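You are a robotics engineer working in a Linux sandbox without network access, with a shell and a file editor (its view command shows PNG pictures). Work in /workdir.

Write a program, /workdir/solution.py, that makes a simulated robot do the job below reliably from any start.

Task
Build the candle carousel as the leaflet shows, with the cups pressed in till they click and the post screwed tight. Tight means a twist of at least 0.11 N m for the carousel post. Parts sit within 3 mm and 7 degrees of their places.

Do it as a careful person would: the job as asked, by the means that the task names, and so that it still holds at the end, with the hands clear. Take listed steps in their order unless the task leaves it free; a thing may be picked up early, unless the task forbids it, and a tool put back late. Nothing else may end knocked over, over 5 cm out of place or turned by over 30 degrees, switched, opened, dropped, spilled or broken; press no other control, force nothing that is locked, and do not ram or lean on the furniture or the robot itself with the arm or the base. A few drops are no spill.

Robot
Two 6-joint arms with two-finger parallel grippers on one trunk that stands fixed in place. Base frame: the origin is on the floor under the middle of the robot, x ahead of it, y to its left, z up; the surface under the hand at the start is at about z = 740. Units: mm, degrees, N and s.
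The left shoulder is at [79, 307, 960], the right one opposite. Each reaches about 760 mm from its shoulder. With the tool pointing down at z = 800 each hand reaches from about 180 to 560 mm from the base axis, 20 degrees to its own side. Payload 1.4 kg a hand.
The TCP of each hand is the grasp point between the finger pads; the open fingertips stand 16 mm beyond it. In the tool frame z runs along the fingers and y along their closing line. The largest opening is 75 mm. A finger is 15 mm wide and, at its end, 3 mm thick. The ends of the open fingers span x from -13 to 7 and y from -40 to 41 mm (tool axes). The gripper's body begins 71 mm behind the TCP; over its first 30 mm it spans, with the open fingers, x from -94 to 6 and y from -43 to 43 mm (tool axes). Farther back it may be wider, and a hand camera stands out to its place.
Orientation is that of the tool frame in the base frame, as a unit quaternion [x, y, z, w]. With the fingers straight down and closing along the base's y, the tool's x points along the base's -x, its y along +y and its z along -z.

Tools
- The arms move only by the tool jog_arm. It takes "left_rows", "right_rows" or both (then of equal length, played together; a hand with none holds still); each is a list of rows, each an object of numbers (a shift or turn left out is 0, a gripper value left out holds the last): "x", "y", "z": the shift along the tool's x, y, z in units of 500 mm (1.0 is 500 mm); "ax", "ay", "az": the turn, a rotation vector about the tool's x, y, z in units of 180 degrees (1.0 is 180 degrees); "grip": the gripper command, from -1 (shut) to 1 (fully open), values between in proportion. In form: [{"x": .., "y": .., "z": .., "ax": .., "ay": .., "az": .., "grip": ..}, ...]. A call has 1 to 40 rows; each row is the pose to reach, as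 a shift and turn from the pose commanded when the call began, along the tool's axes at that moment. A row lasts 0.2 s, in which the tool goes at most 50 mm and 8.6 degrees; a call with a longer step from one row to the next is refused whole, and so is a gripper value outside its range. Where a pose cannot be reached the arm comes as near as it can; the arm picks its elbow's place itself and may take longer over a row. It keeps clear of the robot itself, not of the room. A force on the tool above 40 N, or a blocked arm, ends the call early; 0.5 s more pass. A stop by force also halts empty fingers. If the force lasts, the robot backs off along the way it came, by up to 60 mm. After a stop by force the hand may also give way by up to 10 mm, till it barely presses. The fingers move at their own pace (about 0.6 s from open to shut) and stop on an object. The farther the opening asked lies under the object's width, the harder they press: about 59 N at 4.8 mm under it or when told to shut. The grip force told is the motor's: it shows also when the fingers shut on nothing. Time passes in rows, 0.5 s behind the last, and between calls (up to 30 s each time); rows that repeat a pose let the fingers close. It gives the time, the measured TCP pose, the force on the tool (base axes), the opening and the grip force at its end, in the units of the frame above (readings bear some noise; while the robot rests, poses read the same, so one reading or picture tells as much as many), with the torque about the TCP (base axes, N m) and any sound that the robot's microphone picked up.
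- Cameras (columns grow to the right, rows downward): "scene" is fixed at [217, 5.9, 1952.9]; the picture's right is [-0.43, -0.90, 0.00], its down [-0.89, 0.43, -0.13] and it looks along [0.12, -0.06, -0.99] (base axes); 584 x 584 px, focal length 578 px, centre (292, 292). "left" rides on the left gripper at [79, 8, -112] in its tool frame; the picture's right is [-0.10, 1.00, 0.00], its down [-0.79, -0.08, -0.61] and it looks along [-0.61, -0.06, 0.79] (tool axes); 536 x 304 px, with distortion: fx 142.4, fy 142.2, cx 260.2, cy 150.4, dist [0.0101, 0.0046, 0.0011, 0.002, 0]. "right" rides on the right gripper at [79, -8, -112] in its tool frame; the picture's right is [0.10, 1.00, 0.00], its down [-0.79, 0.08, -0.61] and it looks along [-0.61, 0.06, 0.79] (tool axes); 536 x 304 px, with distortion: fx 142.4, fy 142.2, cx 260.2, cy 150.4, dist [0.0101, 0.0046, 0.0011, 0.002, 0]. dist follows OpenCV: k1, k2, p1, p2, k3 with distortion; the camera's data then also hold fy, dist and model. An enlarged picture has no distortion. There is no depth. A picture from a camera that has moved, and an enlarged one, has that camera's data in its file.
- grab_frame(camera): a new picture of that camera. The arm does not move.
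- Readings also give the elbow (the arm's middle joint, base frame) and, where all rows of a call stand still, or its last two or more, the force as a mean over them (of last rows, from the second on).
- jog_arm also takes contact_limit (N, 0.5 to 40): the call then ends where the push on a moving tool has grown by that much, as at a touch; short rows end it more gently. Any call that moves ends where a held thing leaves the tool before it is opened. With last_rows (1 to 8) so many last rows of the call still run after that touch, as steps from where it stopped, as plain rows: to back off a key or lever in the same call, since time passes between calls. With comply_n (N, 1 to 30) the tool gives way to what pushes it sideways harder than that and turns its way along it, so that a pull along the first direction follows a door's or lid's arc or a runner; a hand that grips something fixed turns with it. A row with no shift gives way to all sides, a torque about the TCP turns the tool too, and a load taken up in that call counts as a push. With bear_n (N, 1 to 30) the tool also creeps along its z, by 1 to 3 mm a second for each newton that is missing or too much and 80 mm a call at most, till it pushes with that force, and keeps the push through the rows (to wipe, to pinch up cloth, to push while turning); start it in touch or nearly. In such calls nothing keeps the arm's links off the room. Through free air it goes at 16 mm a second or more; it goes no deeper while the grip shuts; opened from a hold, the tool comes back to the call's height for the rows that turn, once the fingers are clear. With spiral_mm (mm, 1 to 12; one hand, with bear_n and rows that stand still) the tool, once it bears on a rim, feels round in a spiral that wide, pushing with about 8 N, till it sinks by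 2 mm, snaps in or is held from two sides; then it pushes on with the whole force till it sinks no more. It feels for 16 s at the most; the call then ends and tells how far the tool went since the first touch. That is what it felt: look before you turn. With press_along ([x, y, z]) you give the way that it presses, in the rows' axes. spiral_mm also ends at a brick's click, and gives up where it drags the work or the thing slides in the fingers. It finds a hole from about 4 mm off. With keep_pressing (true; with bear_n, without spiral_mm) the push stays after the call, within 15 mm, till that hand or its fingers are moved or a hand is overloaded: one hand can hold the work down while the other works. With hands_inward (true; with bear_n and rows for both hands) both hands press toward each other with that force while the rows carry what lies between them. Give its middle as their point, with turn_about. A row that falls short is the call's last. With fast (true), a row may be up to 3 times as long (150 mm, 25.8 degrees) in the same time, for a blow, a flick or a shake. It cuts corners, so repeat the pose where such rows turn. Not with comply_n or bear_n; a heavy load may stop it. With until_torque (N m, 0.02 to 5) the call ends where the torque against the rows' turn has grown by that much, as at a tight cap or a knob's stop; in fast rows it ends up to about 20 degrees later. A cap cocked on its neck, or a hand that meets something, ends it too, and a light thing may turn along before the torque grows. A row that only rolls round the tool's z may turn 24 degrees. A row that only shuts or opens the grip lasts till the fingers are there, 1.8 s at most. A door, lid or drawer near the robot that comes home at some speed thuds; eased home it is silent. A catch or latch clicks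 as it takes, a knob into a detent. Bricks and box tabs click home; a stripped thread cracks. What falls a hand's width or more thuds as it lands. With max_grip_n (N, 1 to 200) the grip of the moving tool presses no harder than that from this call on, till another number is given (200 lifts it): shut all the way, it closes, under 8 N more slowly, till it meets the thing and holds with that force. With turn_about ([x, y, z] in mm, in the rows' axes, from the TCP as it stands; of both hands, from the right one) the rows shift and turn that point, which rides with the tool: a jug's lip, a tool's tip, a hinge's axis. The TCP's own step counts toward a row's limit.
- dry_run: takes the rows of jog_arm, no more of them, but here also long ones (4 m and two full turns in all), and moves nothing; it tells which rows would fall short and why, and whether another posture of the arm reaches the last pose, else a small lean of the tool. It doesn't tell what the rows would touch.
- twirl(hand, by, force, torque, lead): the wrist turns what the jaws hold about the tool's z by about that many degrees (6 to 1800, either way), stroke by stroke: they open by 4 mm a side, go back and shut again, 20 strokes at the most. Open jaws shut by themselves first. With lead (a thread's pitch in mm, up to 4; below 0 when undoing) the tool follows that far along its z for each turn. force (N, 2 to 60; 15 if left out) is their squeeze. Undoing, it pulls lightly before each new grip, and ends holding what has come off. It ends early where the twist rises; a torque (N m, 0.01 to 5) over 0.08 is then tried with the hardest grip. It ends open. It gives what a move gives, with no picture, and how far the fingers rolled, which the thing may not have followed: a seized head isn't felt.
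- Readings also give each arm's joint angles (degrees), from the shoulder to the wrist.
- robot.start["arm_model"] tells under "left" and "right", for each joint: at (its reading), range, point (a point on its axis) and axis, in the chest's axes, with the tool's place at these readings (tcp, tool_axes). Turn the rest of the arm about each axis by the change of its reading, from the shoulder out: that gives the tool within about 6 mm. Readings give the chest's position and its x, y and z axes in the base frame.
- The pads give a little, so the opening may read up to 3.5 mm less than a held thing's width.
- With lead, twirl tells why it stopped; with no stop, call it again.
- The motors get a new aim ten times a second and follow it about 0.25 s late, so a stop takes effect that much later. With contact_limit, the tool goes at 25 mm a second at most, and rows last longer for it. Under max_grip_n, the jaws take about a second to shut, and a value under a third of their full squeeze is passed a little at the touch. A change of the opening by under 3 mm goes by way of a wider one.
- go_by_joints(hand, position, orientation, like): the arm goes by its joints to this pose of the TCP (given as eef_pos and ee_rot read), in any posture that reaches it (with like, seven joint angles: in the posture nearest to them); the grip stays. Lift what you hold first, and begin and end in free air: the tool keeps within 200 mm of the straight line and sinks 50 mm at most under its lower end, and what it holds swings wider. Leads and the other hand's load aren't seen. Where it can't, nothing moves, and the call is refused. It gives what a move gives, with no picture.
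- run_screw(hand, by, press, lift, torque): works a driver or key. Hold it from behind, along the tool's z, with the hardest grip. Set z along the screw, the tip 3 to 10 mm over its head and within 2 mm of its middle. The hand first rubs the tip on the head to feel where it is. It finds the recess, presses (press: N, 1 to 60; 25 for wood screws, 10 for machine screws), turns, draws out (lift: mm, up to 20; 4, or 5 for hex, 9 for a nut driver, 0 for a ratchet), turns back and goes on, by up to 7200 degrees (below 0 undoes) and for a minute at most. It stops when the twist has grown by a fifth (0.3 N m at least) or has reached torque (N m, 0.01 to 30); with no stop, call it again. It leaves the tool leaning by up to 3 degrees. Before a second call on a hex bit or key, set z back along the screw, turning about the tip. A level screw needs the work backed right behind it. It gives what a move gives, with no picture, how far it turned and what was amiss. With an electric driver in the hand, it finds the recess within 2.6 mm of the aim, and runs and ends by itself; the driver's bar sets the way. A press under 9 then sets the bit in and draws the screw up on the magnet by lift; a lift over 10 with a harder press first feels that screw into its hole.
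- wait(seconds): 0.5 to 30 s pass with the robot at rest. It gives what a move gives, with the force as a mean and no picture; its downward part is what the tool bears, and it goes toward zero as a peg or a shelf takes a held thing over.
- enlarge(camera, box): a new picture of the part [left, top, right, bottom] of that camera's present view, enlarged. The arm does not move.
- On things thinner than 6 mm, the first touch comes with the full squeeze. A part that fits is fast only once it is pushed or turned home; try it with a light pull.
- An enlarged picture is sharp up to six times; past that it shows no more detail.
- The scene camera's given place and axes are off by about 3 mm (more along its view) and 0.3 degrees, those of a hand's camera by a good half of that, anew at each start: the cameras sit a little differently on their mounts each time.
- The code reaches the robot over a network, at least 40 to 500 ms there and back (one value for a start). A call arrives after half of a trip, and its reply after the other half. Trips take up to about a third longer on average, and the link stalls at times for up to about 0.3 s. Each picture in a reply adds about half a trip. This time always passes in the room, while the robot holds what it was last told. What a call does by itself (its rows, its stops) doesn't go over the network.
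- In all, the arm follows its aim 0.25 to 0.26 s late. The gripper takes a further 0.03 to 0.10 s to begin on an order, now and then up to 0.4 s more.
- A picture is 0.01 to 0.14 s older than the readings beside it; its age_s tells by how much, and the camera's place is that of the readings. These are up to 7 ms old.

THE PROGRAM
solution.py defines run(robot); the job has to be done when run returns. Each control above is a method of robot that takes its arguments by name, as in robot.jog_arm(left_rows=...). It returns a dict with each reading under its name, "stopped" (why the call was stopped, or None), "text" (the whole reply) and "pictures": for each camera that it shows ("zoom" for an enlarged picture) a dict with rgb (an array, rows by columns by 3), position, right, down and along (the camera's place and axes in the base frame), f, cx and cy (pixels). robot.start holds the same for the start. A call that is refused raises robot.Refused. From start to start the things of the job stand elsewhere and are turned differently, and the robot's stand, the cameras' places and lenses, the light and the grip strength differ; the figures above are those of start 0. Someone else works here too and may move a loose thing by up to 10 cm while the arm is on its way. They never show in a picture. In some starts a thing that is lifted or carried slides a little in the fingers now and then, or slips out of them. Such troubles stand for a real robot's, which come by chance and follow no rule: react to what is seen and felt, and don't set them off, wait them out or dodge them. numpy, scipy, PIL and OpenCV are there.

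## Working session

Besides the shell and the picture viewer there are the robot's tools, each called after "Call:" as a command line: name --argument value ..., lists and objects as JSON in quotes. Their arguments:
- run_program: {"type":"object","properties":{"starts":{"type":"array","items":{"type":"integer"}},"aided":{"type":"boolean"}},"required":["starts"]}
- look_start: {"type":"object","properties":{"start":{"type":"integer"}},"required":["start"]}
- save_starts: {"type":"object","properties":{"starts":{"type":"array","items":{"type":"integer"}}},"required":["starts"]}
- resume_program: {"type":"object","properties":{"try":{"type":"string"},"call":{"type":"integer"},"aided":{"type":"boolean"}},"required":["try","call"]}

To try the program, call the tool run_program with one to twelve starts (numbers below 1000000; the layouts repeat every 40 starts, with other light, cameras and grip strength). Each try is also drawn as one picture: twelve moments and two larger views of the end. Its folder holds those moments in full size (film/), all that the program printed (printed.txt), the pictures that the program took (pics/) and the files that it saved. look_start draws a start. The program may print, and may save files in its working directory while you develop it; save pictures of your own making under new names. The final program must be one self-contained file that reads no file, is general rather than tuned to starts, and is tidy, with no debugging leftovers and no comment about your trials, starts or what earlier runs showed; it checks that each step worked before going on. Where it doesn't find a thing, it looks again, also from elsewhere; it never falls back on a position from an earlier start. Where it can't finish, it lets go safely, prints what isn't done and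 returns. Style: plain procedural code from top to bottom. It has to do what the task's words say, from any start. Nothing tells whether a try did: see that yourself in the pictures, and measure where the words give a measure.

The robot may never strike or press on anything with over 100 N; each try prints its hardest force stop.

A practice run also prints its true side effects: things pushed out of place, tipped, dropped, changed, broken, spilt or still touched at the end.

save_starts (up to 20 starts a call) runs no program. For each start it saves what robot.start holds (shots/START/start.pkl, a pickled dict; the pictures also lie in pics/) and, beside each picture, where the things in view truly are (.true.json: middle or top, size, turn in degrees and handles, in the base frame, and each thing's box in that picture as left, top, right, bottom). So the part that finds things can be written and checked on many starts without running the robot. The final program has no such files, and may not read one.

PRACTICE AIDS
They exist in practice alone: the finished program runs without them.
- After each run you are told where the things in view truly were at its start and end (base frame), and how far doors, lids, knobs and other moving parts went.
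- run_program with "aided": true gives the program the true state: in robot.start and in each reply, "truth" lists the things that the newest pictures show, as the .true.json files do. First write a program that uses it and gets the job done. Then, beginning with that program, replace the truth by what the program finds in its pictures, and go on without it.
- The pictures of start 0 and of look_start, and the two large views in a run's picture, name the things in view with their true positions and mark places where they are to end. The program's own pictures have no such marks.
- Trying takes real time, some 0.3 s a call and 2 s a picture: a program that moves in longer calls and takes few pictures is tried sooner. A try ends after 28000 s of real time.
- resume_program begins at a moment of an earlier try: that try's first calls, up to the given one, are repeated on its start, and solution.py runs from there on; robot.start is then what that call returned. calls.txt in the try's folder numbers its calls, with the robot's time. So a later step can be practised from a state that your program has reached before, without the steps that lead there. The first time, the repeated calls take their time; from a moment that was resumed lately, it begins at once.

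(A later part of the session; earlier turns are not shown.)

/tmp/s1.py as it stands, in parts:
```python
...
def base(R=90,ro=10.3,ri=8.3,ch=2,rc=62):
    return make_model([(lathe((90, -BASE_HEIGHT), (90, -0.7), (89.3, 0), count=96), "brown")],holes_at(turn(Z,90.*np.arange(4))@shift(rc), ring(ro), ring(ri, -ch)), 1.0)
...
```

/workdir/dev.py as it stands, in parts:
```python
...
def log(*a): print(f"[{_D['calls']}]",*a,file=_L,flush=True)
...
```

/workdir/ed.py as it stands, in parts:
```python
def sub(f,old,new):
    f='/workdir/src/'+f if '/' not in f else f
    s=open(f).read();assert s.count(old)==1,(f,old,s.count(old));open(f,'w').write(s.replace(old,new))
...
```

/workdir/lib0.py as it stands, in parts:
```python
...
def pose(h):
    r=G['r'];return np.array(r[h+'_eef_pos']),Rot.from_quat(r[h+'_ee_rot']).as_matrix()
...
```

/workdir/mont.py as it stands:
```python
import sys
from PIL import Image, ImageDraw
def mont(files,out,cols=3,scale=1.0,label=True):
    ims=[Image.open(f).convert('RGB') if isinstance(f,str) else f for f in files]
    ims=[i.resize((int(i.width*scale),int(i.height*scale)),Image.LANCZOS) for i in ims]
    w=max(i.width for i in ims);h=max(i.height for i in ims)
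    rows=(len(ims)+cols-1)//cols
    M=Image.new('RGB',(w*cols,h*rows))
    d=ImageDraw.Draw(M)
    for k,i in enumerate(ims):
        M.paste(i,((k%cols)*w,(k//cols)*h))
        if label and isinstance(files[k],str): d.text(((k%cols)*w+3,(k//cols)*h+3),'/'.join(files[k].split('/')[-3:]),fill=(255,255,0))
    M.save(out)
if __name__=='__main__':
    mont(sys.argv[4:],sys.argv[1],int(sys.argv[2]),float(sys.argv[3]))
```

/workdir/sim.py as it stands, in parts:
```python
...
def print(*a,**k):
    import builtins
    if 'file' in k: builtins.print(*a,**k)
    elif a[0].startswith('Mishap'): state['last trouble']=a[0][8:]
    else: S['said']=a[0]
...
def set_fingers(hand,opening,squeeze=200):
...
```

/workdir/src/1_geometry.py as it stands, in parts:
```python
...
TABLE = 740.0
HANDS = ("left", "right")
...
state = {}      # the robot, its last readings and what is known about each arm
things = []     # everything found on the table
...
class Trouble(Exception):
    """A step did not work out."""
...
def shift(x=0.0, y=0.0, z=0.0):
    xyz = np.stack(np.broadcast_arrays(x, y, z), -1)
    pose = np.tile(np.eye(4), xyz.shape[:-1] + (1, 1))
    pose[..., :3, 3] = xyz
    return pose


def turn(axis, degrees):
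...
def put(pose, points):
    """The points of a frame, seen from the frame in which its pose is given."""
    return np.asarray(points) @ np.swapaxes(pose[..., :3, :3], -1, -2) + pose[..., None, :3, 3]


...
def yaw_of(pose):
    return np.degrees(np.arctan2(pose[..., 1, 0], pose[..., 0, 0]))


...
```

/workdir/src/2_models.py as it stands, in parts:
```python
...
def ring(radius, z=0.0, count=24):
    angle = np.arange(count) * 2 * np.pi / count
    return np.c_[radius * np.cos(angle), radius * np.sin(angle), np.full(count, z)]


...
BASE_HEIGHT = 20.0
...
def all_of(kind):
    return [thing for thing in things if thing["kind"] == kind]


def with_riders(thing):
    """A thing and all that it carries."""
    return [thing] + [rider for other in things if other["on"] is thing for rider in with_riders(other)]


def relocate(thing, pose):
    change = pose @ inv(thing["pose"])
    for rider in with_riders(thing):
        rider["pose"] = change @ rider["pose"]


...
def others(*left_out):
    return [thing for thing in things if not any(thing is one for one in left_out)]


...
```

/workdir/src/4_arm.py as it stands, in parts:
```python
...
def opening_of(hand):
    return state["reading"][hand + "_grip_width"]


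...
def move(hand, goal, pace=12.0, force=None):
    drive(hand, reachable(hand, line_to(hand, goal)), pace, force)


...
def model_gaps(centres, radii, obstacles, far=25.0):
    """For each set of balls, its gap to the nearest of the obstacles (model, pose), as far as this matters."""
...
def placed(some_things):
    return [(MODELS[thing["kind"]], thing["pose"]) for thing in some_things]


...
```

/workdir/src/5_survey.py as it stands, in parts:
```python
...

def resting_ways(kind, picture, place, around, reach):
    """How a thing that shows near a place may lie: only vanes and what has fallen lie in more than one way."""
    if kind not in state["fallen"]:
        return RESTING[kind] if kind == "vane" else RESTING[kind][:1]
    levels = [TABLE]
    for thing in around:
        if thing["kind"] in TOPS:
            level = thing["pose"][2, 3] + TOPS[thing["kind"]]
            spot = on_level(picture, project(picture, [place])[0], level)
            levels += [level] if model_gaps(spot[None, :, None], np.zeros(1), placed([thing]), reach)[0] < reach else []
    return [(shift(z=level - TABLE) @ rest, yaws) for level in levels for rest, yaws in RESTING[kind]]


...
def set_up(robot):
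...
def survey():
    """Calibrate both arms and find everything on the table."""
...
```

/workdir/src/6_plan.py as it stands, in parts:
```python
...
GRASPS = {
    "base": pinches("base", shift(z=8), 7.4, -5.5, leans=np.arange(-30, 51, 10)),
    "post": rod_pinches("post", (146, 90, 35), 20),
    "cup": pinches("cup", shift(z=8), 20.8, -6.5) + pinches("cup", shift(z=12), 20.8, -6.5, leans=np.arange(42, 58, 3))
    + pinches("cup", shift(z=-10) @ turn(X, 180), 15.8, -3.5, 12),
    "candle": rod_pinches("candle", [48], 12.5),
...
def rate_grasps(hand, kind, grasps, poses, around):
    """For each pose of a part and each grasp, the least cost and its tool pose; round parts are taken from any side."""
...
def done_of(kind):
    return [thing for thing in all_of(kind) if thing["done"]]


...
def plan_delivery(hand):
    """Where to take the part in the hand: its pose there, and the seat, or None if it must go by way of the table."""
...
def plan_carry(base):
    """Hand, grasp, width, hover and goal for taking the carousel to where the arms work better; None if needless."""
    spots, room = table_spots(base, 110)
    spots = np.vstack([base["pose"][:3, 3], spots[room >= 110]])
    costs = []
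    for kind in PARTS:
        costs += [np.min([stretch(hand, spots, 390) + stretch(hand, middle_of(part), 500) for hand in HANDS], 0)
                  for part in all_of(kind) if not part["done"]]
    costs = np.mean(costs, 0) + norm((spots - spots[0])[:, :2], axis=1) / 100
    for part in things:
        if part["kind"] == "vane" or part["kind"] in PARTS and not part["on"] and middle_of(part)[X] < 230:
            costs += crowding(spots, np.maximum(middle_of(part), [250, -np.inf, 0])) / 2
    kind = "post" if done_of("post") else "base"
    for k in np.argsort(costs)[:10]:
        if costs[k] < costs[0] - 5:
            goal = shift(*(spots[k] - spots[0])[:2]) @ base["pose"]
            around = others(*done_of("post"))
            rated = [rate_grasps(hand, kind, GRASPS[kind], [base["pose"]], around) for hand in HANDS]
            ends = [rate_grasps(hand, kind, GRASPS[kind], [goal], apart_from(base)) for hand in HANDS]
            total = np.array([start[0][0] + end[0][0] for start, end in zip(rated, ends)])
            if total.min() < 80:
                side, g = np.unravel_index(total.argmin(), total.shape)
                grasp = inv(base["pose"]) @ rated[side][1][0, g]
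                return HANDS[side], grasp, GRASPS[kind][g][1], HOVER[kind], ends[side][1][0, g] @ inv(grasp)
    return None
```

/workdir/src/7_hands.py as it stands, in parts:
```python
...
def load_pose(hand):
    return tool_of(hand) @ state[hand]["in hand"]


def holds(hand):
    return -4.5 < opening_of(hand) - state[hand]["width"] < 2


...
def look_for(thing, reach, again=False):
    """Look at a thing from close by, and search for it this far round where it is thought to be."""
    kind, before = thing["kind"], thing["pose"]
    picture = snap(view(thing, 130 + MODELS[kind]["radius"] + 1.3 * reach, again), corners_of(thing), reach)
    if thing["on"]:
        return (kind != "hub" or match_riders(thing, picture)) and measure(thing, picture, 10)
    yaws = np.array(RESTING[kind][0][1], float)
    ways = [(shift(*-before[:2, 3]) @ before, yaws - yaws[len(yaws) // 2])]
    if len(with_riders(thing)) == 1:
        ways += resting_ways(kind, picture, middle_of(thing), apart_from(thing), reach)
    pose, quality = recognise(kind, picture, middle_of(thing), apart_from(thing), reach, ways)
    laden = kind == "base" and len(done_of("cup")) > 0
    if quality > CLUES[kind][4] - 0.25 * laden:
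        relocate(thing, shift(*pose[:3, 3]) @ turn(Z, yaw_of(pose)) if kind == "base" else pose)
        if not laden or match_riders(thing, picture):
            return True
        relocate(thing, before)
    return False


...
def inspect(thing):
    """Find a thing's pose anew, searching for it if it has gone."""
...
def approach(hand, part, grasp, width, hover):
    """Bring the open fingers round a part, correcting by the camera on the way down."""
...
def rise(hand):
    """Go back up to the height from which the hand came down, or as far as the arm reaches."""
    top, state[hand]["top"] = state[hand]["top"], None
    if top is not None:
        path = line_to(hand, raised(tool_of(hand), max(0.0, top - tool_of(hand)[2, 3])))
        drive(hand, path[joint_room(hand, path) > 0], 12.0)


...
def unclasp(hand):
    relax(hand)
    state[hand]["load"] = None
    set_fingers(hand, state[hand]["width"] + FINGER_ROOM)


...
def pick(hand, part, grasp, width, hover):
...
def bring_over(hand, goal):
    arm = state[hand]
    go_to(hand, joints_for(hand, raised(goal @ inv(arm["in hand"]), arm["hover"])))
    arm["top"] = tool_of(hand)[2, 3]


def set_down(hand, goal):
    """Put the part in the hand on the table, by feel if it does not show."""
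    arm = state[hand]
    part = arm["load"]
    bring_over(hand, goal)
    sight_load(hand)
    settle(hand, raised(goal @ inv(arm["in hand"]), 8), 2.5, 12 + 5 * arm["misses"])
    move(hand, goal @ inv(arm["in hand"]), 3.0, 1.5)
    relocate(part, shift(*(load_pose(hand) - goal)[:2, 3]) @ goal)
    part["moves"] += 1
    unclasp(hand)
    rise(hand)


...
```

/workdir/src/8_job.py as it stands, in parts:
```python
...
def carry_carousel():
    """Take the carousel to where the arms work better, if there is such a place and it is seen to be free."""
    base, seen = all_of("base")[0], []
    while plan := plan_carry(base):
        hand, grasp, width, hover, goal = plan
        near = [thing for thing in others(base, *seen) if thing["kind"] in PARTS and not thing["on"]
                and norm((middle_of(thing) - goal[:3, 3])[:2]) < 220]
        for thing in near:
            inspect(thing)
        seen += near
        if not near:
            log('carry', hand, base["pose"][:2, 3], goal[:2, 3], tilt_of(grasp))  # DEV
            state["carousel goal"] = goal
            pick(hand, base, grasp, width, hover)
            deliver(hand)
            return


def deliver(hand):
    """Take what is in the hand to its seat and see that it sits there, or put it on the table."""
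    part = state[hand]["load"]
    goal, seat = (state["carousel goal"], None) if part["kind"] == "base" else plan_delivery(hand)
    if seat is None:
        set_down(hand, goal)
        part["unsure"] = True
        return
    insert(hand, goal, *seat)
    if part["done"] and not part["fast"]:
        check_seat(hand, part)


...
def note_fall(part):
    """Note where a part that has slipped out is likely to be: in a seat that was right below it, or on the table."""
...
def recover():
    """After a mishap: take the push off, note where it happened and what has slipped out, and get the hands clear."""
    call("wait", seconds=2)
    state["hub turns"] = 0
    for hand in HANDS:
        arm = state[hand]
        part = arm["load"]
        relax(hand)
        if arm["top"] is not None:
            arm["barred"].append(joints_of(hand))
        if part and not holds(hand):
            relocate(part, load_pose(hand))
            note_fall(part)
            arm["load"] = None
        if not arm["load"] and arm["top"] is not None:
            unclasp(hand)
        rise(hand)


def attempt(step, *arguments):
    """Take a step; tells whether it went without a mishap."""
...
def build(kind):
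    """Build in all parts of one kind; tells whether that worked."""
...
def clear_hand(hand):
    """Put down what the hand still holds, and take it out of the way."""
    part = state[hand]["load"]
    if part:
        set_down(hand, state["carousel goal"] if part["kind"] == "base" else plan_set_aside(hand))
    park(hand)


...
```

```bash
cd /workdir; ls runs/054_start34/pics/*_zoom.png | sed 's/.*\///' | sort -n | sed -n 30,52p | tr '\n' ' '; P=runs/054_start33/pics; python mont.py v/a.png 4 0.6 $P/072_zoom.png $P/075_zoom.png $P/077_zoom.png $P/081_zoom.png $P/084_zoom.png $P/086_zoom.png $P/089_zoom.png $P/091_zoom.png $P/094_zoom.png $P/099_zoom.png $P/102_zoom.png $P/108_zoom.png $P/110_zoom.png $P/118_zoom.png $P/130_zoom.png $P/133_zoom.png $P/136_zoom.png $P/141_zoom.png $P/146_zoom.png $P/148_zoom.png; python -c "
from PIL import Image; print(Image.open('v/a.png').size)"
```

```text
086_zoom.png 089_zoom.png 090_zoom.png 095_zoom.png 100_zoom.png 105_zoom.png 108_zoom.png 115_zoom.png 119_zoom.png 122_zoom.png 126_zoom.png 135_zoom.png 138_zoom.png 140_zoom.png 142_zoom.png 145_zoom.png 146_zoom.png 148_zoom.png 149_zoom.png 151_zoom.png 152_zoom.png 155_zoom.png 156_zoom.png (1284, 915)
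```

View /workdir/v/a.png

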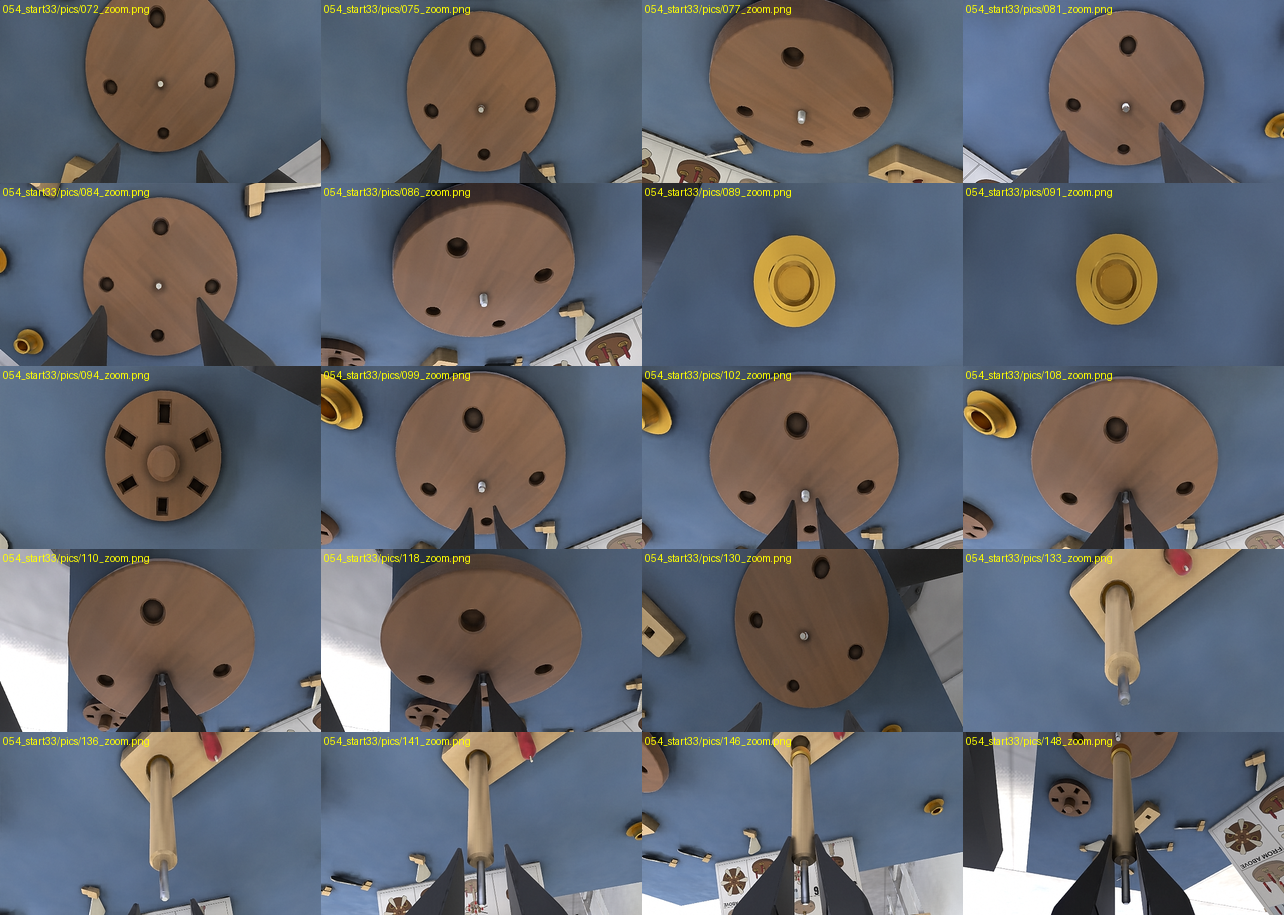

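```bash
cd /workdir; cat > /tmp/loc.py <<'E'
import json,numpy as np,sys
def loc(f,u,v,z):
    d=json.load(open(f)); 
    r=np.array(d['right'])*(u-d['cx'])/d['f']+np.array(d['down'])*(v-d['cy'])/d['f']+np.array(d['along'])
    p=np.array(d['position']); return (p+r*(z-p[2])/r[2]).round()
P='runs/054_start33/pics/'
print(json.load(open(P+'089_zoom.json')))
for n,(x,y),(ox,oy) in [('089',(794,283),(642,183)),('091',(1117,280),(963,183)),('099',(336,405),(321,366)),('108',(990,413),(963,366)),('081',(1277,126),(963,0)),('084',(29,342),(0,183)),('084',(0,261),(0,183)),('099',(482,487),(321,366))]:
    print(n,loc(P+n+'_zoom.json',(x-ox)/0.6,(y-oy)/0.6,760))
E
python /tmp/loc.py; P=runs/054_start34/pics; python mont.py v/a.png 3 0.8 $P/115_zoom.png $P/119_zoom.png $P/122_zoom.png $P/126_zoom.png $P/135_zoom.png $P/138_zoom.png runs/054_start34/film/04* runs/054_start34/film/06*; ls runs/054_start34/film
```

```text
{'position': [264.5, 63.5, 953.0], 'right': [0.7917, 0.6099, -0.0347], 'down': [0.5568, -0.6969, 0.452], 'along': [0.2515, -0.3771, -0.8914], 'f': 646.0, 'cx': 253.9, 'cy': 501.8, 'age_s': 0.025}
089 [258.  61. 760.]
091 [310. 160. 760.]
099 [306. -29. 760.]
108 [305. -27. 760.]
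081 [315. 152. 760.]
084 [257.  64. 760.]
084 [315. 153. 760.]
099 [447.  -6. 760.]
00_0s.png
01_58s.png
02_103s.png
03_236s.png
04_371s.png
05_536s.png
06_918s.png
07_1223s.png
08_1532s.png
09_1894s.png
10_2246s.png
11_2737s.png
```

View /workdir/v/a.png

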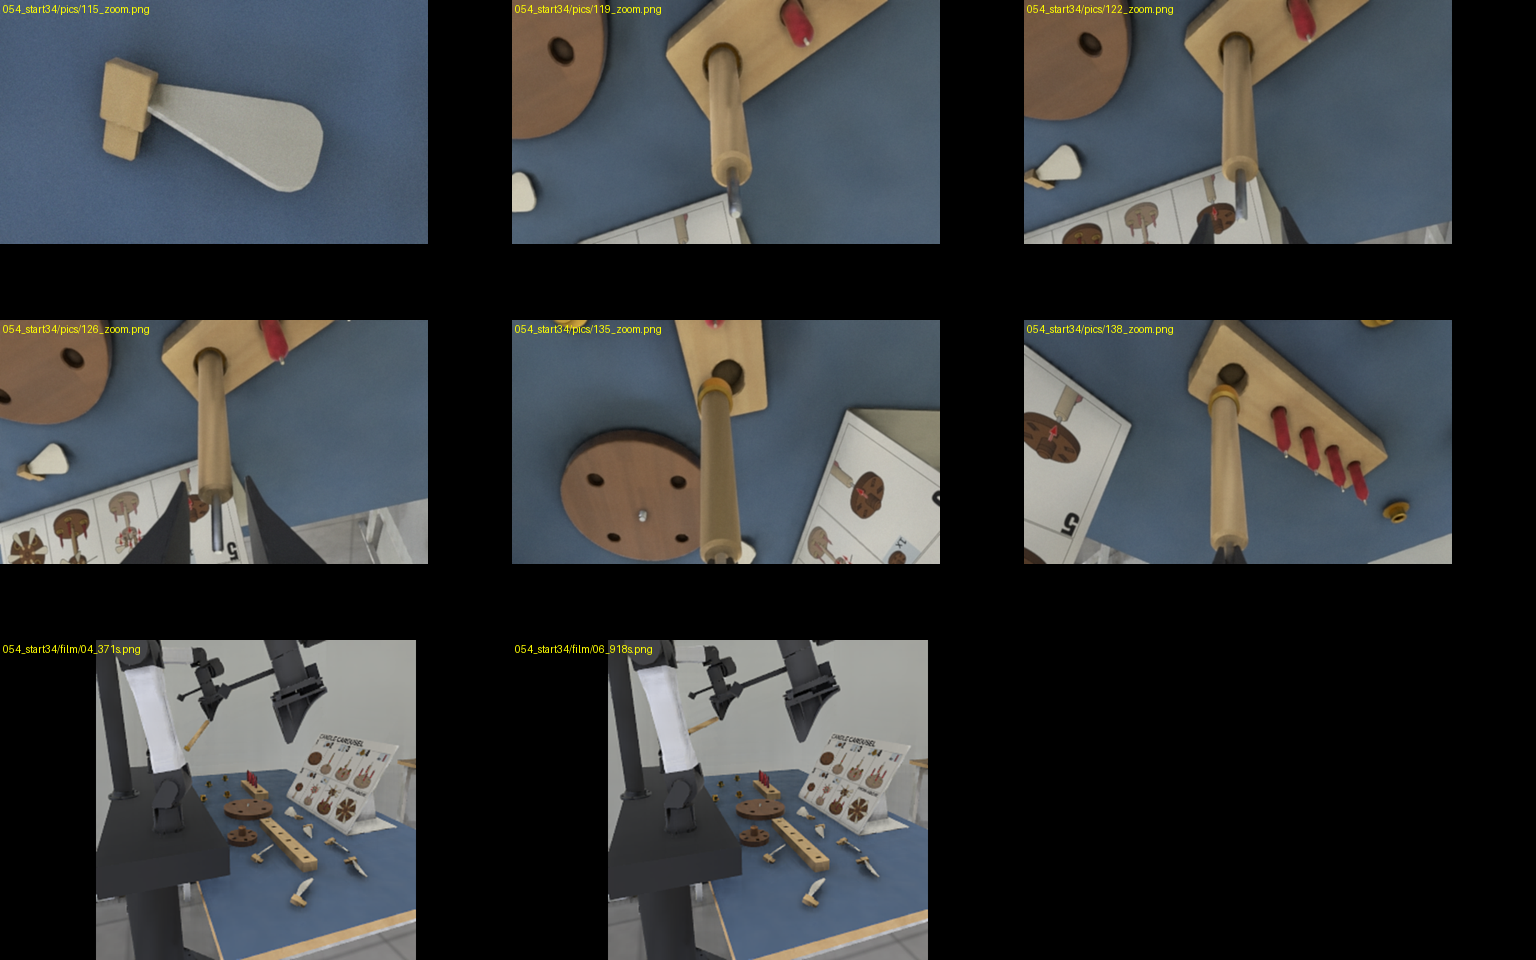

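```bash
cd /workdir; grep -n -i "post" src/2_models.py; cat dev.py | head -80; cat build.sh; ls e*.py; cat ed.py
```

```text
90:RACKED_POST = shift(85, 0, 8)
95:POST = [(lathe((10, 14.5), (10, 159), (8, 161)), "wood"),
99:RACK_HOLES = holes_at(RACKED_CANDLES, ring(8.1, 19.6)) + holes_at([RACKED_POST], ring(14.8, 19.6))
104:    "post": make_model(POST, step=2.5),
113:    "full rack": make_model(CANDLE_RACK + moved(POST, RACKED_POST)


# ======== development hooks (not part of the solution)
import pickle as _pk, time as _tm, traceback as _tb, os as _os
np.set_printoptions(precision=2,suppress=True,linewidth=170)
_L=open('dev.txt','w');_D=dict(n=0,calls=0,truth={},rec=[],t0=_tm.time());_os.makedirs('ov',exist_ok=True)
def log(*a): print(f"[{_D['calls']}]",*a,file=_L,flush=True)
_print=print
def print(*a,**k):
    _print(*a,**k)
    if 'file' not in k: log('PRINT',*a)
class _Robot:
    def __init__(s,r): s.r=r;s.start=r.start;s.Refused=r.Refused;_D['truth0']=r.start.get('truth')
    def __getattr__(s,n):
        def f(**k):
            _D['calls']+=1;r=getattr(s.r,n)(**k)
            if r.get('truth'): _D['truth']=r['truth']
            if r.get('stopped'): log('STOP',n,r['stopped'])
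            t=r['text']
            if n!='enlarge':
                ex=[l for l in t.split('\n') if not any(l.startswith(x) for x in('time','left_','right_','chest','left joints','right joints'))]
                if ex: log('TEXT',n,' | '.join(ex)[:400])
            return r
        return f
_develop=develop
def develop(camera,raw):
    p=_develop(camera,raw);p['rgb']=raw['rgb'];p['id']=_D['calls'];p['cam']=camera
    _pk.dump({k:v for k,v in p.items() if k not in('shares','lab','rgb','hidden')}|dict(hidden=cv2.imencode('.png',p['hidden'])[1],things=[(t['kind'],t['pose']) for t in things],tone=state['table tone',camera],truth=_D['truth']),open(f"ov/{p['id']:04d}.pkl",'wb'))
    return p
def overlay(picture,items,name,around=()):
    im=picture['rgb'].copy()
    for model,pose in items:
        index,outline,_=visible_edges(model,pose,picture,around)
        for (u,v),o in zip(project(picture,put(pose,model['point'][index])),outline):
            im[int(v),int(u)]=(0,255,0) if o else (255,0,255)
    cv2.putText(im,name,(3,im.shape[0]-6),0,.5,(255,255,0));cv2.imwrite(f"ov/{name.split()[0]}.png",im[...,::-1])
_recognise=recognise
def recognise(kind,picture,place,*a,**k):
    pose,q=_recognise(kind,picture,place,*a,**k);_D['n']+=1
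    log('recognise',kind,'pic',picture['id'],place.round(),'q %.2f'%q,'' if pose is None else (put(pose,[MODELS[kind]['middle']])[0].round(1),Rotation.from_matrix(pose[:3,:3]).as_euler('ZYX',degrees=True).round()),'t%.0f'%(_tm.time()-_D['t0']))
    if pose is not None: overlay(picture,[(MODELS[kind],pose)],f"{picture['id']:04d}_{_D['n']}_{kind.replace(' ','')} {q:.2f}")
    return pose,q
_solve=solve_offsets
def solve_offsets(base):
    _solve(base);log('offsets',state['left']['offsets'],state['left']['root'].round(1),state['right']['offsets'],state['right']['root'].round(1),base['pose'][:2,3],'%.1f'%yaw_of(base['pose']))
_calcam=calibrate_camera
def calibrate_camera(hand):
    r=_calcam(hand);log('mount',hand,r,state[hand]['told mount'][:3,3],state[hand]['mount'][:3,3]);return r
_NAMES={'base':'carousel base','candle':'small red candle','hub':'rotor hub','vane':'rotor vane','cup':'candle cup','post':'carousel post'}
def dump_things(truth=None):
    for t in things:
        m=middle_of(t);o=''
        c=[x for x in (truth or _D['truth0'] or []) if x['name']==_NAMES.get(t['kind'],t['kind'])]
        if c: x=min(c,key=lambda x:norm(m-x['centre']));o=f"err {m-x['centre']} true yaw {x['yaw']} tilt {x['tilt']}"
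        log('THING',t['kind'],m.round(1),Rotation.from_matrix(t['pose'][:3,:3]).as_euler('ZYX',degrees=True).round(),'done' if t['done'] else '',o)
def checkpoint(name): _pk.dump(({k:v for k,v in state.items() if k!='robot'},things,state['robot'].start),open(f"cp{_D['calls']}.pkl",'wb'));log('CHECKPOINT',name,'t %.0f'%state['reading']['time'],'real %.0f'%(_tm.time()-_D['t0']))
_survey=survey
def survey():
    r=_survey();dump_things();log('table',state['table'].ravel());checkpoint('survey');return r
_fit=fit
def _watch(f,*a,**k):
    global fit
    best=[]
    def g(m,gu,p,*x,**kk):
        r=_fit(m,gu,p,*x,**kk);best.append((r[1],r[0],p,m));return r
    fit=g
    try: return f(*a,**k),best,None
    except Trouble as e: return None,best,e
    finally: fit=_fit
_find=find
def find(thing,picture,*a,**k):
    old=thing['pose'];pose,q=_find(thing,picture,*a,**k);_D['n']+=1;kind=thing['kind'].replace(' ','')
    log('see',kind,'q %.2f'%q,'at',pose[:3,3].round(1),Rotation.from_matrix(pose[:3,:3]).as_euler('ZYX',degrees=True).round(1),'d',(pose-old)[:3,3].round(1),'rot %.1f'%norm(as_step(inv(old)@pose)[3:]))
    overlay(picture,[(MODELS[thing['kind']],pose)],f"{picture['id']:04d}_{_D['n']}_{kind} {q:.2f}",others(thing));return pose,q
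_sight_load=sight_load
def sight_load(hand):
    a=state[hand];old=a['in hand'];r,best,e=_watch(_sight_load,hand)
    if best:
        q,pose,p,m=max([best[0]]+[(b[0]-.03,*b[1:]) for b in best[1:]],key=lambda b:b[0]);_D['n']+=1
        log('load',a['load']['kind'],'q %.2f first %.2f'%(q,best[0][0]),'change',as_step(shift(z=-10)@a['in hand']@inv(old)@shift(z=10)).round(1),'w',opening_of(hand));overlay(p,[(m,pose)],f"{p['id']:04d}_{_D['n']}_load {q:.2f}")
#!/bin/bash
# build.sh [dev [experiment.py]]
cd /workdir
if [ "$1" = dev ]; then cat src/[0-9]*.py dev.py ${2:+ex.py $2} > solution.py; else cat src/[0-9]*.py | grep -v "# DEV$" > solution.py; fi
python -m py_compile solution.py && wc -l solution.py
e1.py
e10.py
e11.py
e12.py
e1b.py
e2.py
e20.py
e21.py
e3.py
e4.py
e5.py
e6.py
e7.py
e8.py
e9.py
ed.py
ex.py
def sub(f,old,new):
    f='/workdir/src/'+f if '/' not in f else f
    s=open(f).read();assert s.count(old)==1,(f,old,s.count(old));open(f,'w').write(s.replace(old,new))
def between(f,a,b,new):
    f='/workdir/src/'+f if '/' not in f else f
    s=open(f).read();assert s.count(a)==1,(f,a,s.count(a));i=s.index(a);j=s.index(b,i+1) if b else len(s);open(f,'w').write(s[:i]+new+s[j:])
```

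```bash
cd /workdir; sed -n 80,140p dev.py; sed -n 84,120p src/2_models.py; cat e21.py; echo; cat e20.py; echo; head -40 ex.py; grep -n "def root_of" -B22 -A25 src/*.py | cut -d- -f3- | head -90
```

```text
        log('load',a['load']['kind'],'q %.2f first %.2f'%(q,best[0][0]),'change',as_step(shift(z=-10)@a['in hand']@inv(old)@shift(z=10)).round(1),'w',opening_of(hand));overlay(p,[(m,pose)],f"{p['id']:04d}_{_D['n']}_load {q:.2f}")
    if e: raise e
    return r
_follow=follow
def follow(hand,path,*a,**k):
    q0=joints_of(hand);s0=state[hand]['slack'].copy();r=_follow(hand,path,*a,**k);path=[q0,*path]
    _D['rec'].append((hand,q0,np.array(path[-1]),s0,state[hand]['slack'].copy(),joints_of(hand),_D['calls'],len(path)));_pk.dump(_D['rec'],open('moves.pkl','wb'))
    if _D.get('moves'): log('MOVE want',path[-1]-q0,'miss',joints_of(hand)-path[-1],'mm',(tool_of(hand)-tool_at(hand,path[-1]))[:3,3])
    return r
def resume(robot,f):
    s,t,start=_pk.load(open(f,'rb'));state.clear();state.update(s,robot=robot,reading=robot.start if 'left_eef_pos' in robot.start else s['reading']);things[:]=t;robot.start=start
    for h in HANDS: state[h].setdefault('push',np.zeros(6));state[h].setdefault('force',None)
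    for t in things:
        for k,v in dict(failures=0,presses=0,seat=None,unsure=False,moves=0,views=[],fast=t['done'] and t['kind'] in('post','cup')).items(): t.setdefault(k,v)
    for h in HANDS: state[h].setdefault('top',None);state[h].setdefault('barred',[])
    for k,v in {'in vain':[],'step':None,'hub turns':0,'clicked':False,'clicks':len(done_of('cup')),'carried for':[],'last trouble':'','part':things[0]}.items(): state.setdefault(k,v)
    things[0]['done']=True
    state.setdefault('table seen',np.array([[200.,state['table'][0,1]],[state['table'][1,0]-100,state['table'][1,1]]]))
    _D['calls']=int(f.split('cp')[-1][:-4])
def rd(hand,tag=''):
    r=state['reading'];log('READ',tag,tool_of(hand)[:3,3],'F',r[hand+'_contact_force'],'T',r[hand+'_torque'],'w',r[hand+'_grip_width'],r[hand+'_grasp_force'])
_run=run
def run(robot):
    robot=_Robot(robot)
    try: globals().get('experiment',_run)(robot)
    except Exception: log(_tb.format_exc());_print(_tb.format_exc()[-600:])
    log('END real %.0f s cpu %.0f s'%(_tm.time()-_D['t0'],_tm.process_time()),'rss',__import__('resource').getrusage(0).ru_maxrss//1000)
BLADE = shift(z=11) @ turn(X, 35)
BASE_HEIGHT = 20.0
CUP_HOLES = turn(Z, 90.0 * np.arange(4)) @ shift(62.2)
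SOCKETS = turn(Z, 60.0 * np.arange(6)) @ shift(32)
DROOP = shift(0.7, 0, 0.3) @ turn(Y, 5)      # how a vane hangs in its socket
RACKED_CANDLES = shift(40.0 * np.arange(4) - 90, 0, 8)
RACKED_POST = shift(85, 0, 8)
RACK_END = 149.6                             # half the length of the vanes' rack
RACK_SLOTS = 50.0 * np.arange(6) - 125

CANDLE = [(lathe((6.25, 0), (6.25, 65), (1.5, 74)), "red")]
POST = [(lathe((10, 14.5), (10, 159), (8, 161)), "wood"),
        (lathe((12.3, 0), (13, 0.7), (13, 12.5), (11, 14.5)), "brass"),
        (lathe((3, 161), (3, 193), (2, 194), count=12), "steel")]
CANDLE_RACK = [(slab((-114.6, 114.6), (-29.8, 29.8), (0, 27.6)), "wood")]
RACK_HOLES = holes_at(RACKED_CANDLES, ring(8.1, 19.6)) + holes_at([RACKED_POST], ring(14.8, 19.6))
MODELS = {
    "base": make_model([(lathe((90, -BASE_HEIGHT), (90, -0.7), (89.3, 0), count=96), "brown"),
                        (lathe((3.7, 0), (3.7, 11.5), (3, 12.3), count=16), "steel")],
                       holes_at(CUP_HOLES, ring(9.45), ring(8.28, -1.3)), 2.0),
    "post": make_model(POST, step=2.5),
    "cup": make_model([(lathe((10.41, 0), (10.41, 15.45), (9.9, 15.95), count=36), "brass"),
                       (lathe((17.9, 0), (17.9, -0.8), (10.3, -6), count=48), "brass"),
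                       (lathe((7.9, -6), (7.9, -11), (7, -12)), "brass")], [[ring(8.23, 15.95), ring(6.77, 14.1)]]),
    "candle": make_model(CANDLE),
    "hub": make_model([(lathe((44, -17), (44, 0), count=48), "brown"), (lathe((11, 0), (11, 24), (8, 27)), "brown")],
                      holes_at(SOCKETS, oblong(7.45, 4.95), oblong(6.2, 3.65, -1.3))),
    "vane": make_model(vane_solids()),
    "candle rack": make_model(CANDLE_RACK, RACK_HOLES, 3),
    "full rack": make_model(CANDLE_RACK + moved(POST, RACKED_POST)
                            + [solid for seat in RACKED_CANDLES for solid in moved(CANDLE, seat)], RACK_HOLES, 3, 0.85),
    "vane rack": make_model([(slab((-RACK_END, RACK_END), (-19.8, 19.8), (0, 25.6)), "wood")],
                            holes_at(shift(RACK_SLOTS, 0, 25.6), oblong(4.2, 6.6)), 3),
    "carousel": make_model([(lathe((90, -BASE_HEIGHT), (82, 85)), "brown"), (lathe((106, 164), (106, 208)), "white")],
                           step=30),
    "leaflet": make_model([(np.vstack([slab((0, 300), (-215, 215), [0]), slab((150, 160), (-215, 215), [265])]),
                            "white")], step=8),
def experiment(robot):
    set_up(robot);survey();state['step']='post'
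    rack=all_of('vane rack')[0];vane=max(all_of('vane'),key=lambda v:v['pose'][2,3])
    for e in ((0,-7,0),(0,0,0),(0,-5,0),(0,-8,0),(0,0,0),(0,-7,0),(0,-6,0),(0,0,0)):
        try:
            inspect(vane);vane['failures']=3
            if tilt_of(vane['pose'])>12: log('not in rack');break
            hand,grasp,width,_=plan_pick(vane)
            approach(hand,vane,grasp,width,HOVER['vane']);clasp(hand,vane);p0=vane['pose'].copy();g=inv(p0)@tool_of(hand)
            log('TRY error',e,'vane',Rotation.from_matrix(p0[:3,:3]).as_euler('ZYX',degrees=True).round(1),'rack',rack['pose'][:3,3],yaw_of(rack['pose']).round(1))
            state['test error']=turn(X,e[0])@turn(Y,e[1])@turn(Z,e[2])
            draw_out(hand,vane,rack)
            up=shift(*put(p0,[(0,0,-6)])[0])@turn(Z,yaw_of(p0))@shift(z=6)@g
            settle(hand,shift(z=19)@up,.8);state[hand].update({'load':vane,'in hand':inv(g),'misses':0});sight_load(hand);measure(rack,snap(hand,corners_of(rack),10));k=np.round((put(inv(rack['pose']),[p0[:3,3]])[0,0]+125)/50);up=rack['pose']@shift(50*k-125,0,25.6)@turn(Z,180*np.round((yaw_of(inv(rack['pose'])@p0)-90)/180)+90)@inv(state[hand]['in hand']) if 0 else up;settle(hand,shift(z=15)@up,.6);move(hand,up,3.,0.);drive(hand,[],3.,2.)
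            unclasp(hand);rise(hand);vane['pose']=p0
        except Trouble as e:
            log('TROUBLE',e);attempt(recover)
    for h in HANDS: park(h)

def experiment(robot):
    resume(robot,'/workdir/runs/031_start3/cp63.pkl')
    park('right');park('left')
    set_fingers('left',20)
    T=shift(330,90,900)@pointing(-25,0)
    travel('left',joints_for('left',T))
    Tl=tool_of('left')
    n=0
    for centre,dist in (((-50,0,-40),260),((-60,0,-110),300)):
      for az in (0,35,-35):
        c=put(Tl,[centre])[0]
        best=None
        way=(Tl@turn(Z,az))[:3,1]
        want=c-way*dist
        sw,ti,ro=grid(np.arange(0,120,7.5),np.arange(20,130,7.5),np.arange(-90,91,30))
        tools=pointing(sw,ti)@turn(Z,ro)
        tools[:,:3,3]=want-put(tools,[state['right']['mount'][:3,3]])[:,0]
        q=joints_for('right',tools);ok=joint_room('right',q)>5
        look=(tools@turn(Y,-30))[:,:3,2]@way
        look[~ok]=-1
        for k in np.argsort(-look)[:40]:
            if look[k]<0.7: break
            try: travel('right',q[k])
            except Trouble as e: continue
            p=snap('right',put(Tl,slab((-140,40),(-40,40),(centre[2]-70,centre[2]+70))),0)
            _pk.dump((Tl,joints_of('left')),open(f"ov/L{p['id']}.pk",'wb'));log('pic',p['id'],look[k]);break

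def go_on(robot,f):
    global set_up,survey
    set_up=lambda r:resume(r,f)
    survey=lambda:True
    _run(robot)
def add_thing(kind, pose, on=None):
    """A thing is done when it sits in its seat, and fast when it is screwed or clicked in."""
    things.append(dict(kind=kind, pose=pose, on=on, seat=None, done=False, fast=False, unsure=False,
                       moves=0, presses=0, failures=0, views=[]))
    return things[-1]


def all_of(kind):
    return [thing for thing in things if thing["kind"] == kind]


def with_riders(thing):
    """A thing and all that it carries."""
    return [thing] + [rider for other in things if other["on"] is thing for rider in with_riders(other)]


def relocate(thing, pose):
    change = pose @ inv(thing["pose"])
    for rider in with_riders(thing):
        rider["pose"] = change @ rider["pose"]


src/2_models.py:146:def root_of(thing):
    return root_of(thing["on"]) if thing["on"] else thing


def middle_of(thing):
    return put(thing["pose"], [MODELS[thing["kind"]]["middle"]])[0]


def others(*left_out):
    return [thing for thing in things if not any(thing is one for one in left_out)]


def apart_from(thing):
    return others(*with_riders(thing)) if thing else things
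```

```bash
cd /workdir; cp -r src old/src_054; grep -n "def ring" -A4 src/*.py; cat > /tmp/p.py <<'E'
exec(open('/workdir/ed.py').read())
sub('2_models.py','''RACKED_POST = shift(85, 0, 8)
''','''RACKED_POST = shift(85, 0, 8)
PIN_WIDTH, PIN_HEIGHT = 6.0, 168.0           # the steel pin on top of the post
''')
sub('5_survey.py','''def resting_ways(''','''def propped(pose, slack=0.0):
    """Whether the base in this pose lies on something, so that its rim is clearly too high."""
    return put(pose, ring(90))[:, Z].max() > TABLE + BASE_HEIGHT + 10 + slack


def resting_ways(''')
sub('7_hands.py','''def sight_load(hand):
    """Find how the part sits between the fingers, where it may have slid or turned; tells whether it shows."""
    arm = state[hand]
    part = arm["load"]
    if not holds(hand):
''','''def keeps_load(hand):
    """Whether the part is still in the fingers; a post that has slid down may hang by its pin, which is then noted."""
    arm = state[hand]
    by_post = any(thing["kind"] == "post" for thing in with_riders(arm["load"]))
    if by_post and not holds(hand) and -4.5 < opening_of(hand) - PIN_WIDTH < 2:
        fingertips = put(inv(arm["in hand"]), [(0, 0, 14)])[0, Z]
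        arm.update({"width": PIN_WIDTH, "in hand": arm["in hand"] @ shift(z=fingertips - PIN_HEIGHT)})
    return holds(hand)


def sight_load(hand):
    """Find how the part sits between the fingers, where it may have slid or turned; tells whether it shows."""
    arm = state[hand]
    part = arm["load"]
    if not keeps_load(hand):
''')
sub('7_hands.py','''        relocate(thing, shift(*pose[:3, 3]) @ turn(Z, yaw_of(pose)) if kind == "base" else pose)
''','''        level = kind == "base" and (laden or not propped(pose, 4))
        relocate(thing, shift(*pose[:3, 3]) @ turn(Z, yaw_of(pose)) if level else pose)
''')
sub('7_hands.py','''    relocate(part, shift(*(load_pose(hand) - goal)[:2, 3]) @ goal)
''','''    if part["kind"] == "base" and sight_load(hand) and propped(part["pose"], 5 * arm["misses"]):
        arm["misses"] += 1
        raise Trouble("something lies under the base")
    log('rim', put(part["pose"], ring(90))[:, Z].max() - TABLE - BASE_HEIGHT) if part["kind"] == "base" else 0  # DEV
    relocate(part, shift(*(load_pose(hand) - goal)[:2, 3]) @ goal)
''')
sub('7_hands.py','''    part["moves"] += 1
    unclasp(hand)
    rise(hand)
''','''    part.update(moves=part["moves"] + 1, unsure=True)
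    unclasp(hand)
    rise(hand)
''')
sub('8_job.py','''            state["carousel goal"] = goal
            pick(hand, base, grasp, width, hover)
            deliver(hand)
            return
''','''            state["way back"] = goal if propped(base["pose"]) else base["pose"]
            pick(hand, base, grasp, width, hover)
            set_down(hand, goal)
            return
''')
sub('8_job.py','''    """Take what is in the hand to its seat and see that it sits there, or put it on the table."""
    part = state[hand]["load"]
    goal, seat = (state["carousel goal"], None) if part["kind"] == "base" else plan_delivery(hand)
    if seat is None:
        set_down(hand, goal)
        part["unsure"] = True
        return
''','''    """Take what is in the hand to its seat and see that it sits there, or put it on the table.

    The base is only still in the hand if it could not be set down as planned; it goes back to where it came from.
    """
    part = state[hand]["load"]
    goal, seat = (state["way back"], None) if part["kind"] == "base" else plan_delivery(hand)
    if seat is None:
        set_down(hand, goal)
        return
''')
sub('8_job.py','''        if part and not holds(hand):
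            relocate(part, load_pose(hand))
            note_fall(part)
            arm["load"] = None
        if not arm["load"] and arm["top"] is not None:
            unclasp(hand)
''','''        if part and not keeps_load(hand):
            relocate(part, load_pose(hand))
            note_fall(part)
            unclasp(hand)
        elif not part and arm["top"] is not None:
            unclasp(hand)
''')
sub('8_job.py','''state["carousel goal"] if part''','''state["way back"] if part''')
sub('6_plan.py','''    kind = "post" if done_of("post") else "base"
    for k in np.argsort(costs)[:10]:
        if costs[k] < costs[0] - 5:
            goal = shift(*(spots[k] - spots[0])[:2]) @ base["pose"]
''','''    kind, flat = "post" if done_of("post") else "base", base["pose"]
    if propped(flat):
        costs[0], flat = np.inf, shift(*flat[:2, 3], TABLE + BASE_HEIGHT) @ turn(Z, yaw_of(flat))
    for k in np.argsort(costs)[:10]:
        if costs[k] < costs[0] - 5:
            goal = shift(*(spots[k] - spots[0])[:2]) @ flat
''')
E
python /tmp/p.py; grep -n "carousel goal" src/*.py; ./build.sh; python /tmp/lint.py
cat > /tmp/rim.py <<'E'
import re,glob,numpy as np
from scipy.spatial.transform import Rotation as R
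out=[]
for f in glob.glob('/workdir/runs/04[5-9]*/dev.txt')+glob.glob('/workdir/runs/05*/dev.txt'):
    s=open(f).read()
    if 'CHECKPOINT survey' not in s: continue
    s=s.split('CHECKPOINT survey')[1]
    for m in re.finditer(r'\[(\d+)\] recognise base pic \d+ \[.*?\] q ([\d.]+) \(array\(\[(.*?)\]\), array\(\[(.*?)\]\)',s):
        p=np.array(m[3].split(','),float);e=np.array(m[4].split(','),float)
        t=np.degrees(np.arccos(R.from_euler('ZYX',e,degrees=True).as_matrix()[2,2]))
        laden='pushed cup' in s[:m.start()]
        if float(m[2])>(.25 if laden else .5): out.append((round(p[2]-756.15+90*np.sin(np.radians(t)),1),round(p[2]-756.15,1),float(m[2]),laden,f.split('/')[-2],m[1]))
out.sort(reverse=True);print(len(out));[print(o) for o in out[:14]]
E
python /tmp/rim.py; for s in 33 34 35 36 37; do python -c "import json;print($s,json.load(open('runs/054_start$s/pics/000_left.json'))['position'])"; done
```

```text
src/2_models.py:5:def ring(radius, z=0.0, count=24):
src/2_models.py-6-    angle = np.arange(count) * 2 * np.pi / count
src/2_models.py-7-    return np.c_[radius * np.cos(angle), radius * np.sin(angle), np.full(count, z)]
src/2_models.py-8-
src/2_models.py-9-
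2387 solution.py
unused top ['run']
dups set()
49
(np.float64(9.9), np.float64(-0.0), 0.6, True, '045_start61', '502')
(np.float64(7.7), np.float64(-0.1), 0.65, True, '053_start1093', '481')
(np.float64(7.3), np.float64(1.1), 0.61, True, '047_start98', '759')
(np.float64(6.1), np.float64(-0.4), 0.65, True, '046_start83', '537')
(np.float64(5.7), np.float64(2.1), 0.6, True, '047_start91', '446')
(np.float64(5.4), np.float64(1.9), 0.62, True, '045_start63', '432')
(np.float64(4.9), np.float64(1.8), 0.79, False, '053_start1012', '88')
(np.float64(4.5), np.float64(2.2), 0.81, False, '047_start92', '89')
(np.float64(4.4), np.float64(0.9), 0.63, True, '047_start98', '566')
(np.float64(4.3), np.float64(1.1), 0.63, True, '053_start1109', '375')
(np.float64(3.9), np.float64(1.6), 0.81, False, '046_start80', '89')
(np.float64(3.5), np.float64(2.0), 0.81, False, '046_start85', '91')
(np.float64(3.5), np.float64(-0.0), 0.54, True, '053_start1054', '545')
(np.float64(3.4), np.float64(1.1), 0.81, False, '045_start65', '95')
33 [296.7, 217.6, 1075.5]
34 [218.3, 264.0, 1077.2]
35 [205.8, 432.9, 1074.6]
36 [274.0, 184.5, 1075.5]
37 [139.3, 510.0, 1142.1]
```

```bash
cd /workdir; cat > e22.py <<'E'
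def experiment(robot):
    global pick, set_down, propped, plan_carry
    p=np.array(robot.start['pictures']['left']['position'])
    case={33:(296.7,217.6),34:(218.3,264.0),35:(205.8,432.9),36:(274.0,184.5),37:(139.3,510.0)}
    case=min(case,key=lambda k:norm(p[:2]-case[k]));log('CASE',case)
    set_up(robot);survey();base=all_of('base')[0];state['step']='post'
    if case==35:
        _pick=pick
        def pick(hand,part,grasp,width,hover):
            global pick
            if part['kind']!='post': return _pick(hand,part,grasp,width,hover)
            pick=_pick
            approach(hand,part,shift(z=33)@grasp,width,hover);set_fingers(hand,0)
            part.update(on=None,seat=None)
            state[hand].update({"load":part,"in hand":inv(grasp),"misses":0});rise(hand);sight_load(hand)
    if case in(36,37):
        inspect(base)
        for cup in all_of('cup'): inspect(cup)
        opts=[]
        for cup in all_of('cup'):
            for d in ring(50 if case==36 else 78,count=12):
                goal=shift(*(cup['pose'][:3,3]+d-base['pose'][:3,3])[:2])@base['pose']
                gap=model_gaps(np.r_[goal[:2,3],TABLE+10][None,:,None],np.zeros(1),placed(others(base,cup)),150)[0]
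                if gap<98 or goal[0,3]<280: continue
                for hand in HANDS:
                    a=rate_grasps(hand,'base',GRASPS['base'],[base['pose']],things);b=rate_grasps(hand,'base',GRASPS['base'],[goal],others(base,cup))
                    t=a[0][0]+b[0][0];g=t.argmin();grasp=inv(base['pose'])@a[1][0,g]
                    if np.isfinite(t[g]): opts.append((t[g],len(opts),hand,grasp,GRASPS['base'][g][1],b[1][0,g]@inv(grasp),cup))
        c,_,hand,grasp,width,goal,cup=min(opts);log('forced goal',c,goal[:3,3],'cup',cup['pose'][:3,3])
        state['way back']=base['pose'];state['carried for'].append('post')
        pick(hand,base,grasp,width,40)
        if case==36:
            bring_over(hand,shift(z=10)@goal);move(hand,shift(z=32)@goal@inv(state[hand]['in hand']));set_fingers(hand,20)
            attempt(recover)
        else:
            things[:]=others(cup)
            ok=attempt(set_down,hand,goal)
            things.append(cup)
            if not ok: attempt(recover)
    log('BUILD',build('post'))
    for h in HANDS: attempt(clear_hand,h)
E
./build.sh dev e22.py
```

```text
2558 solution.py
```

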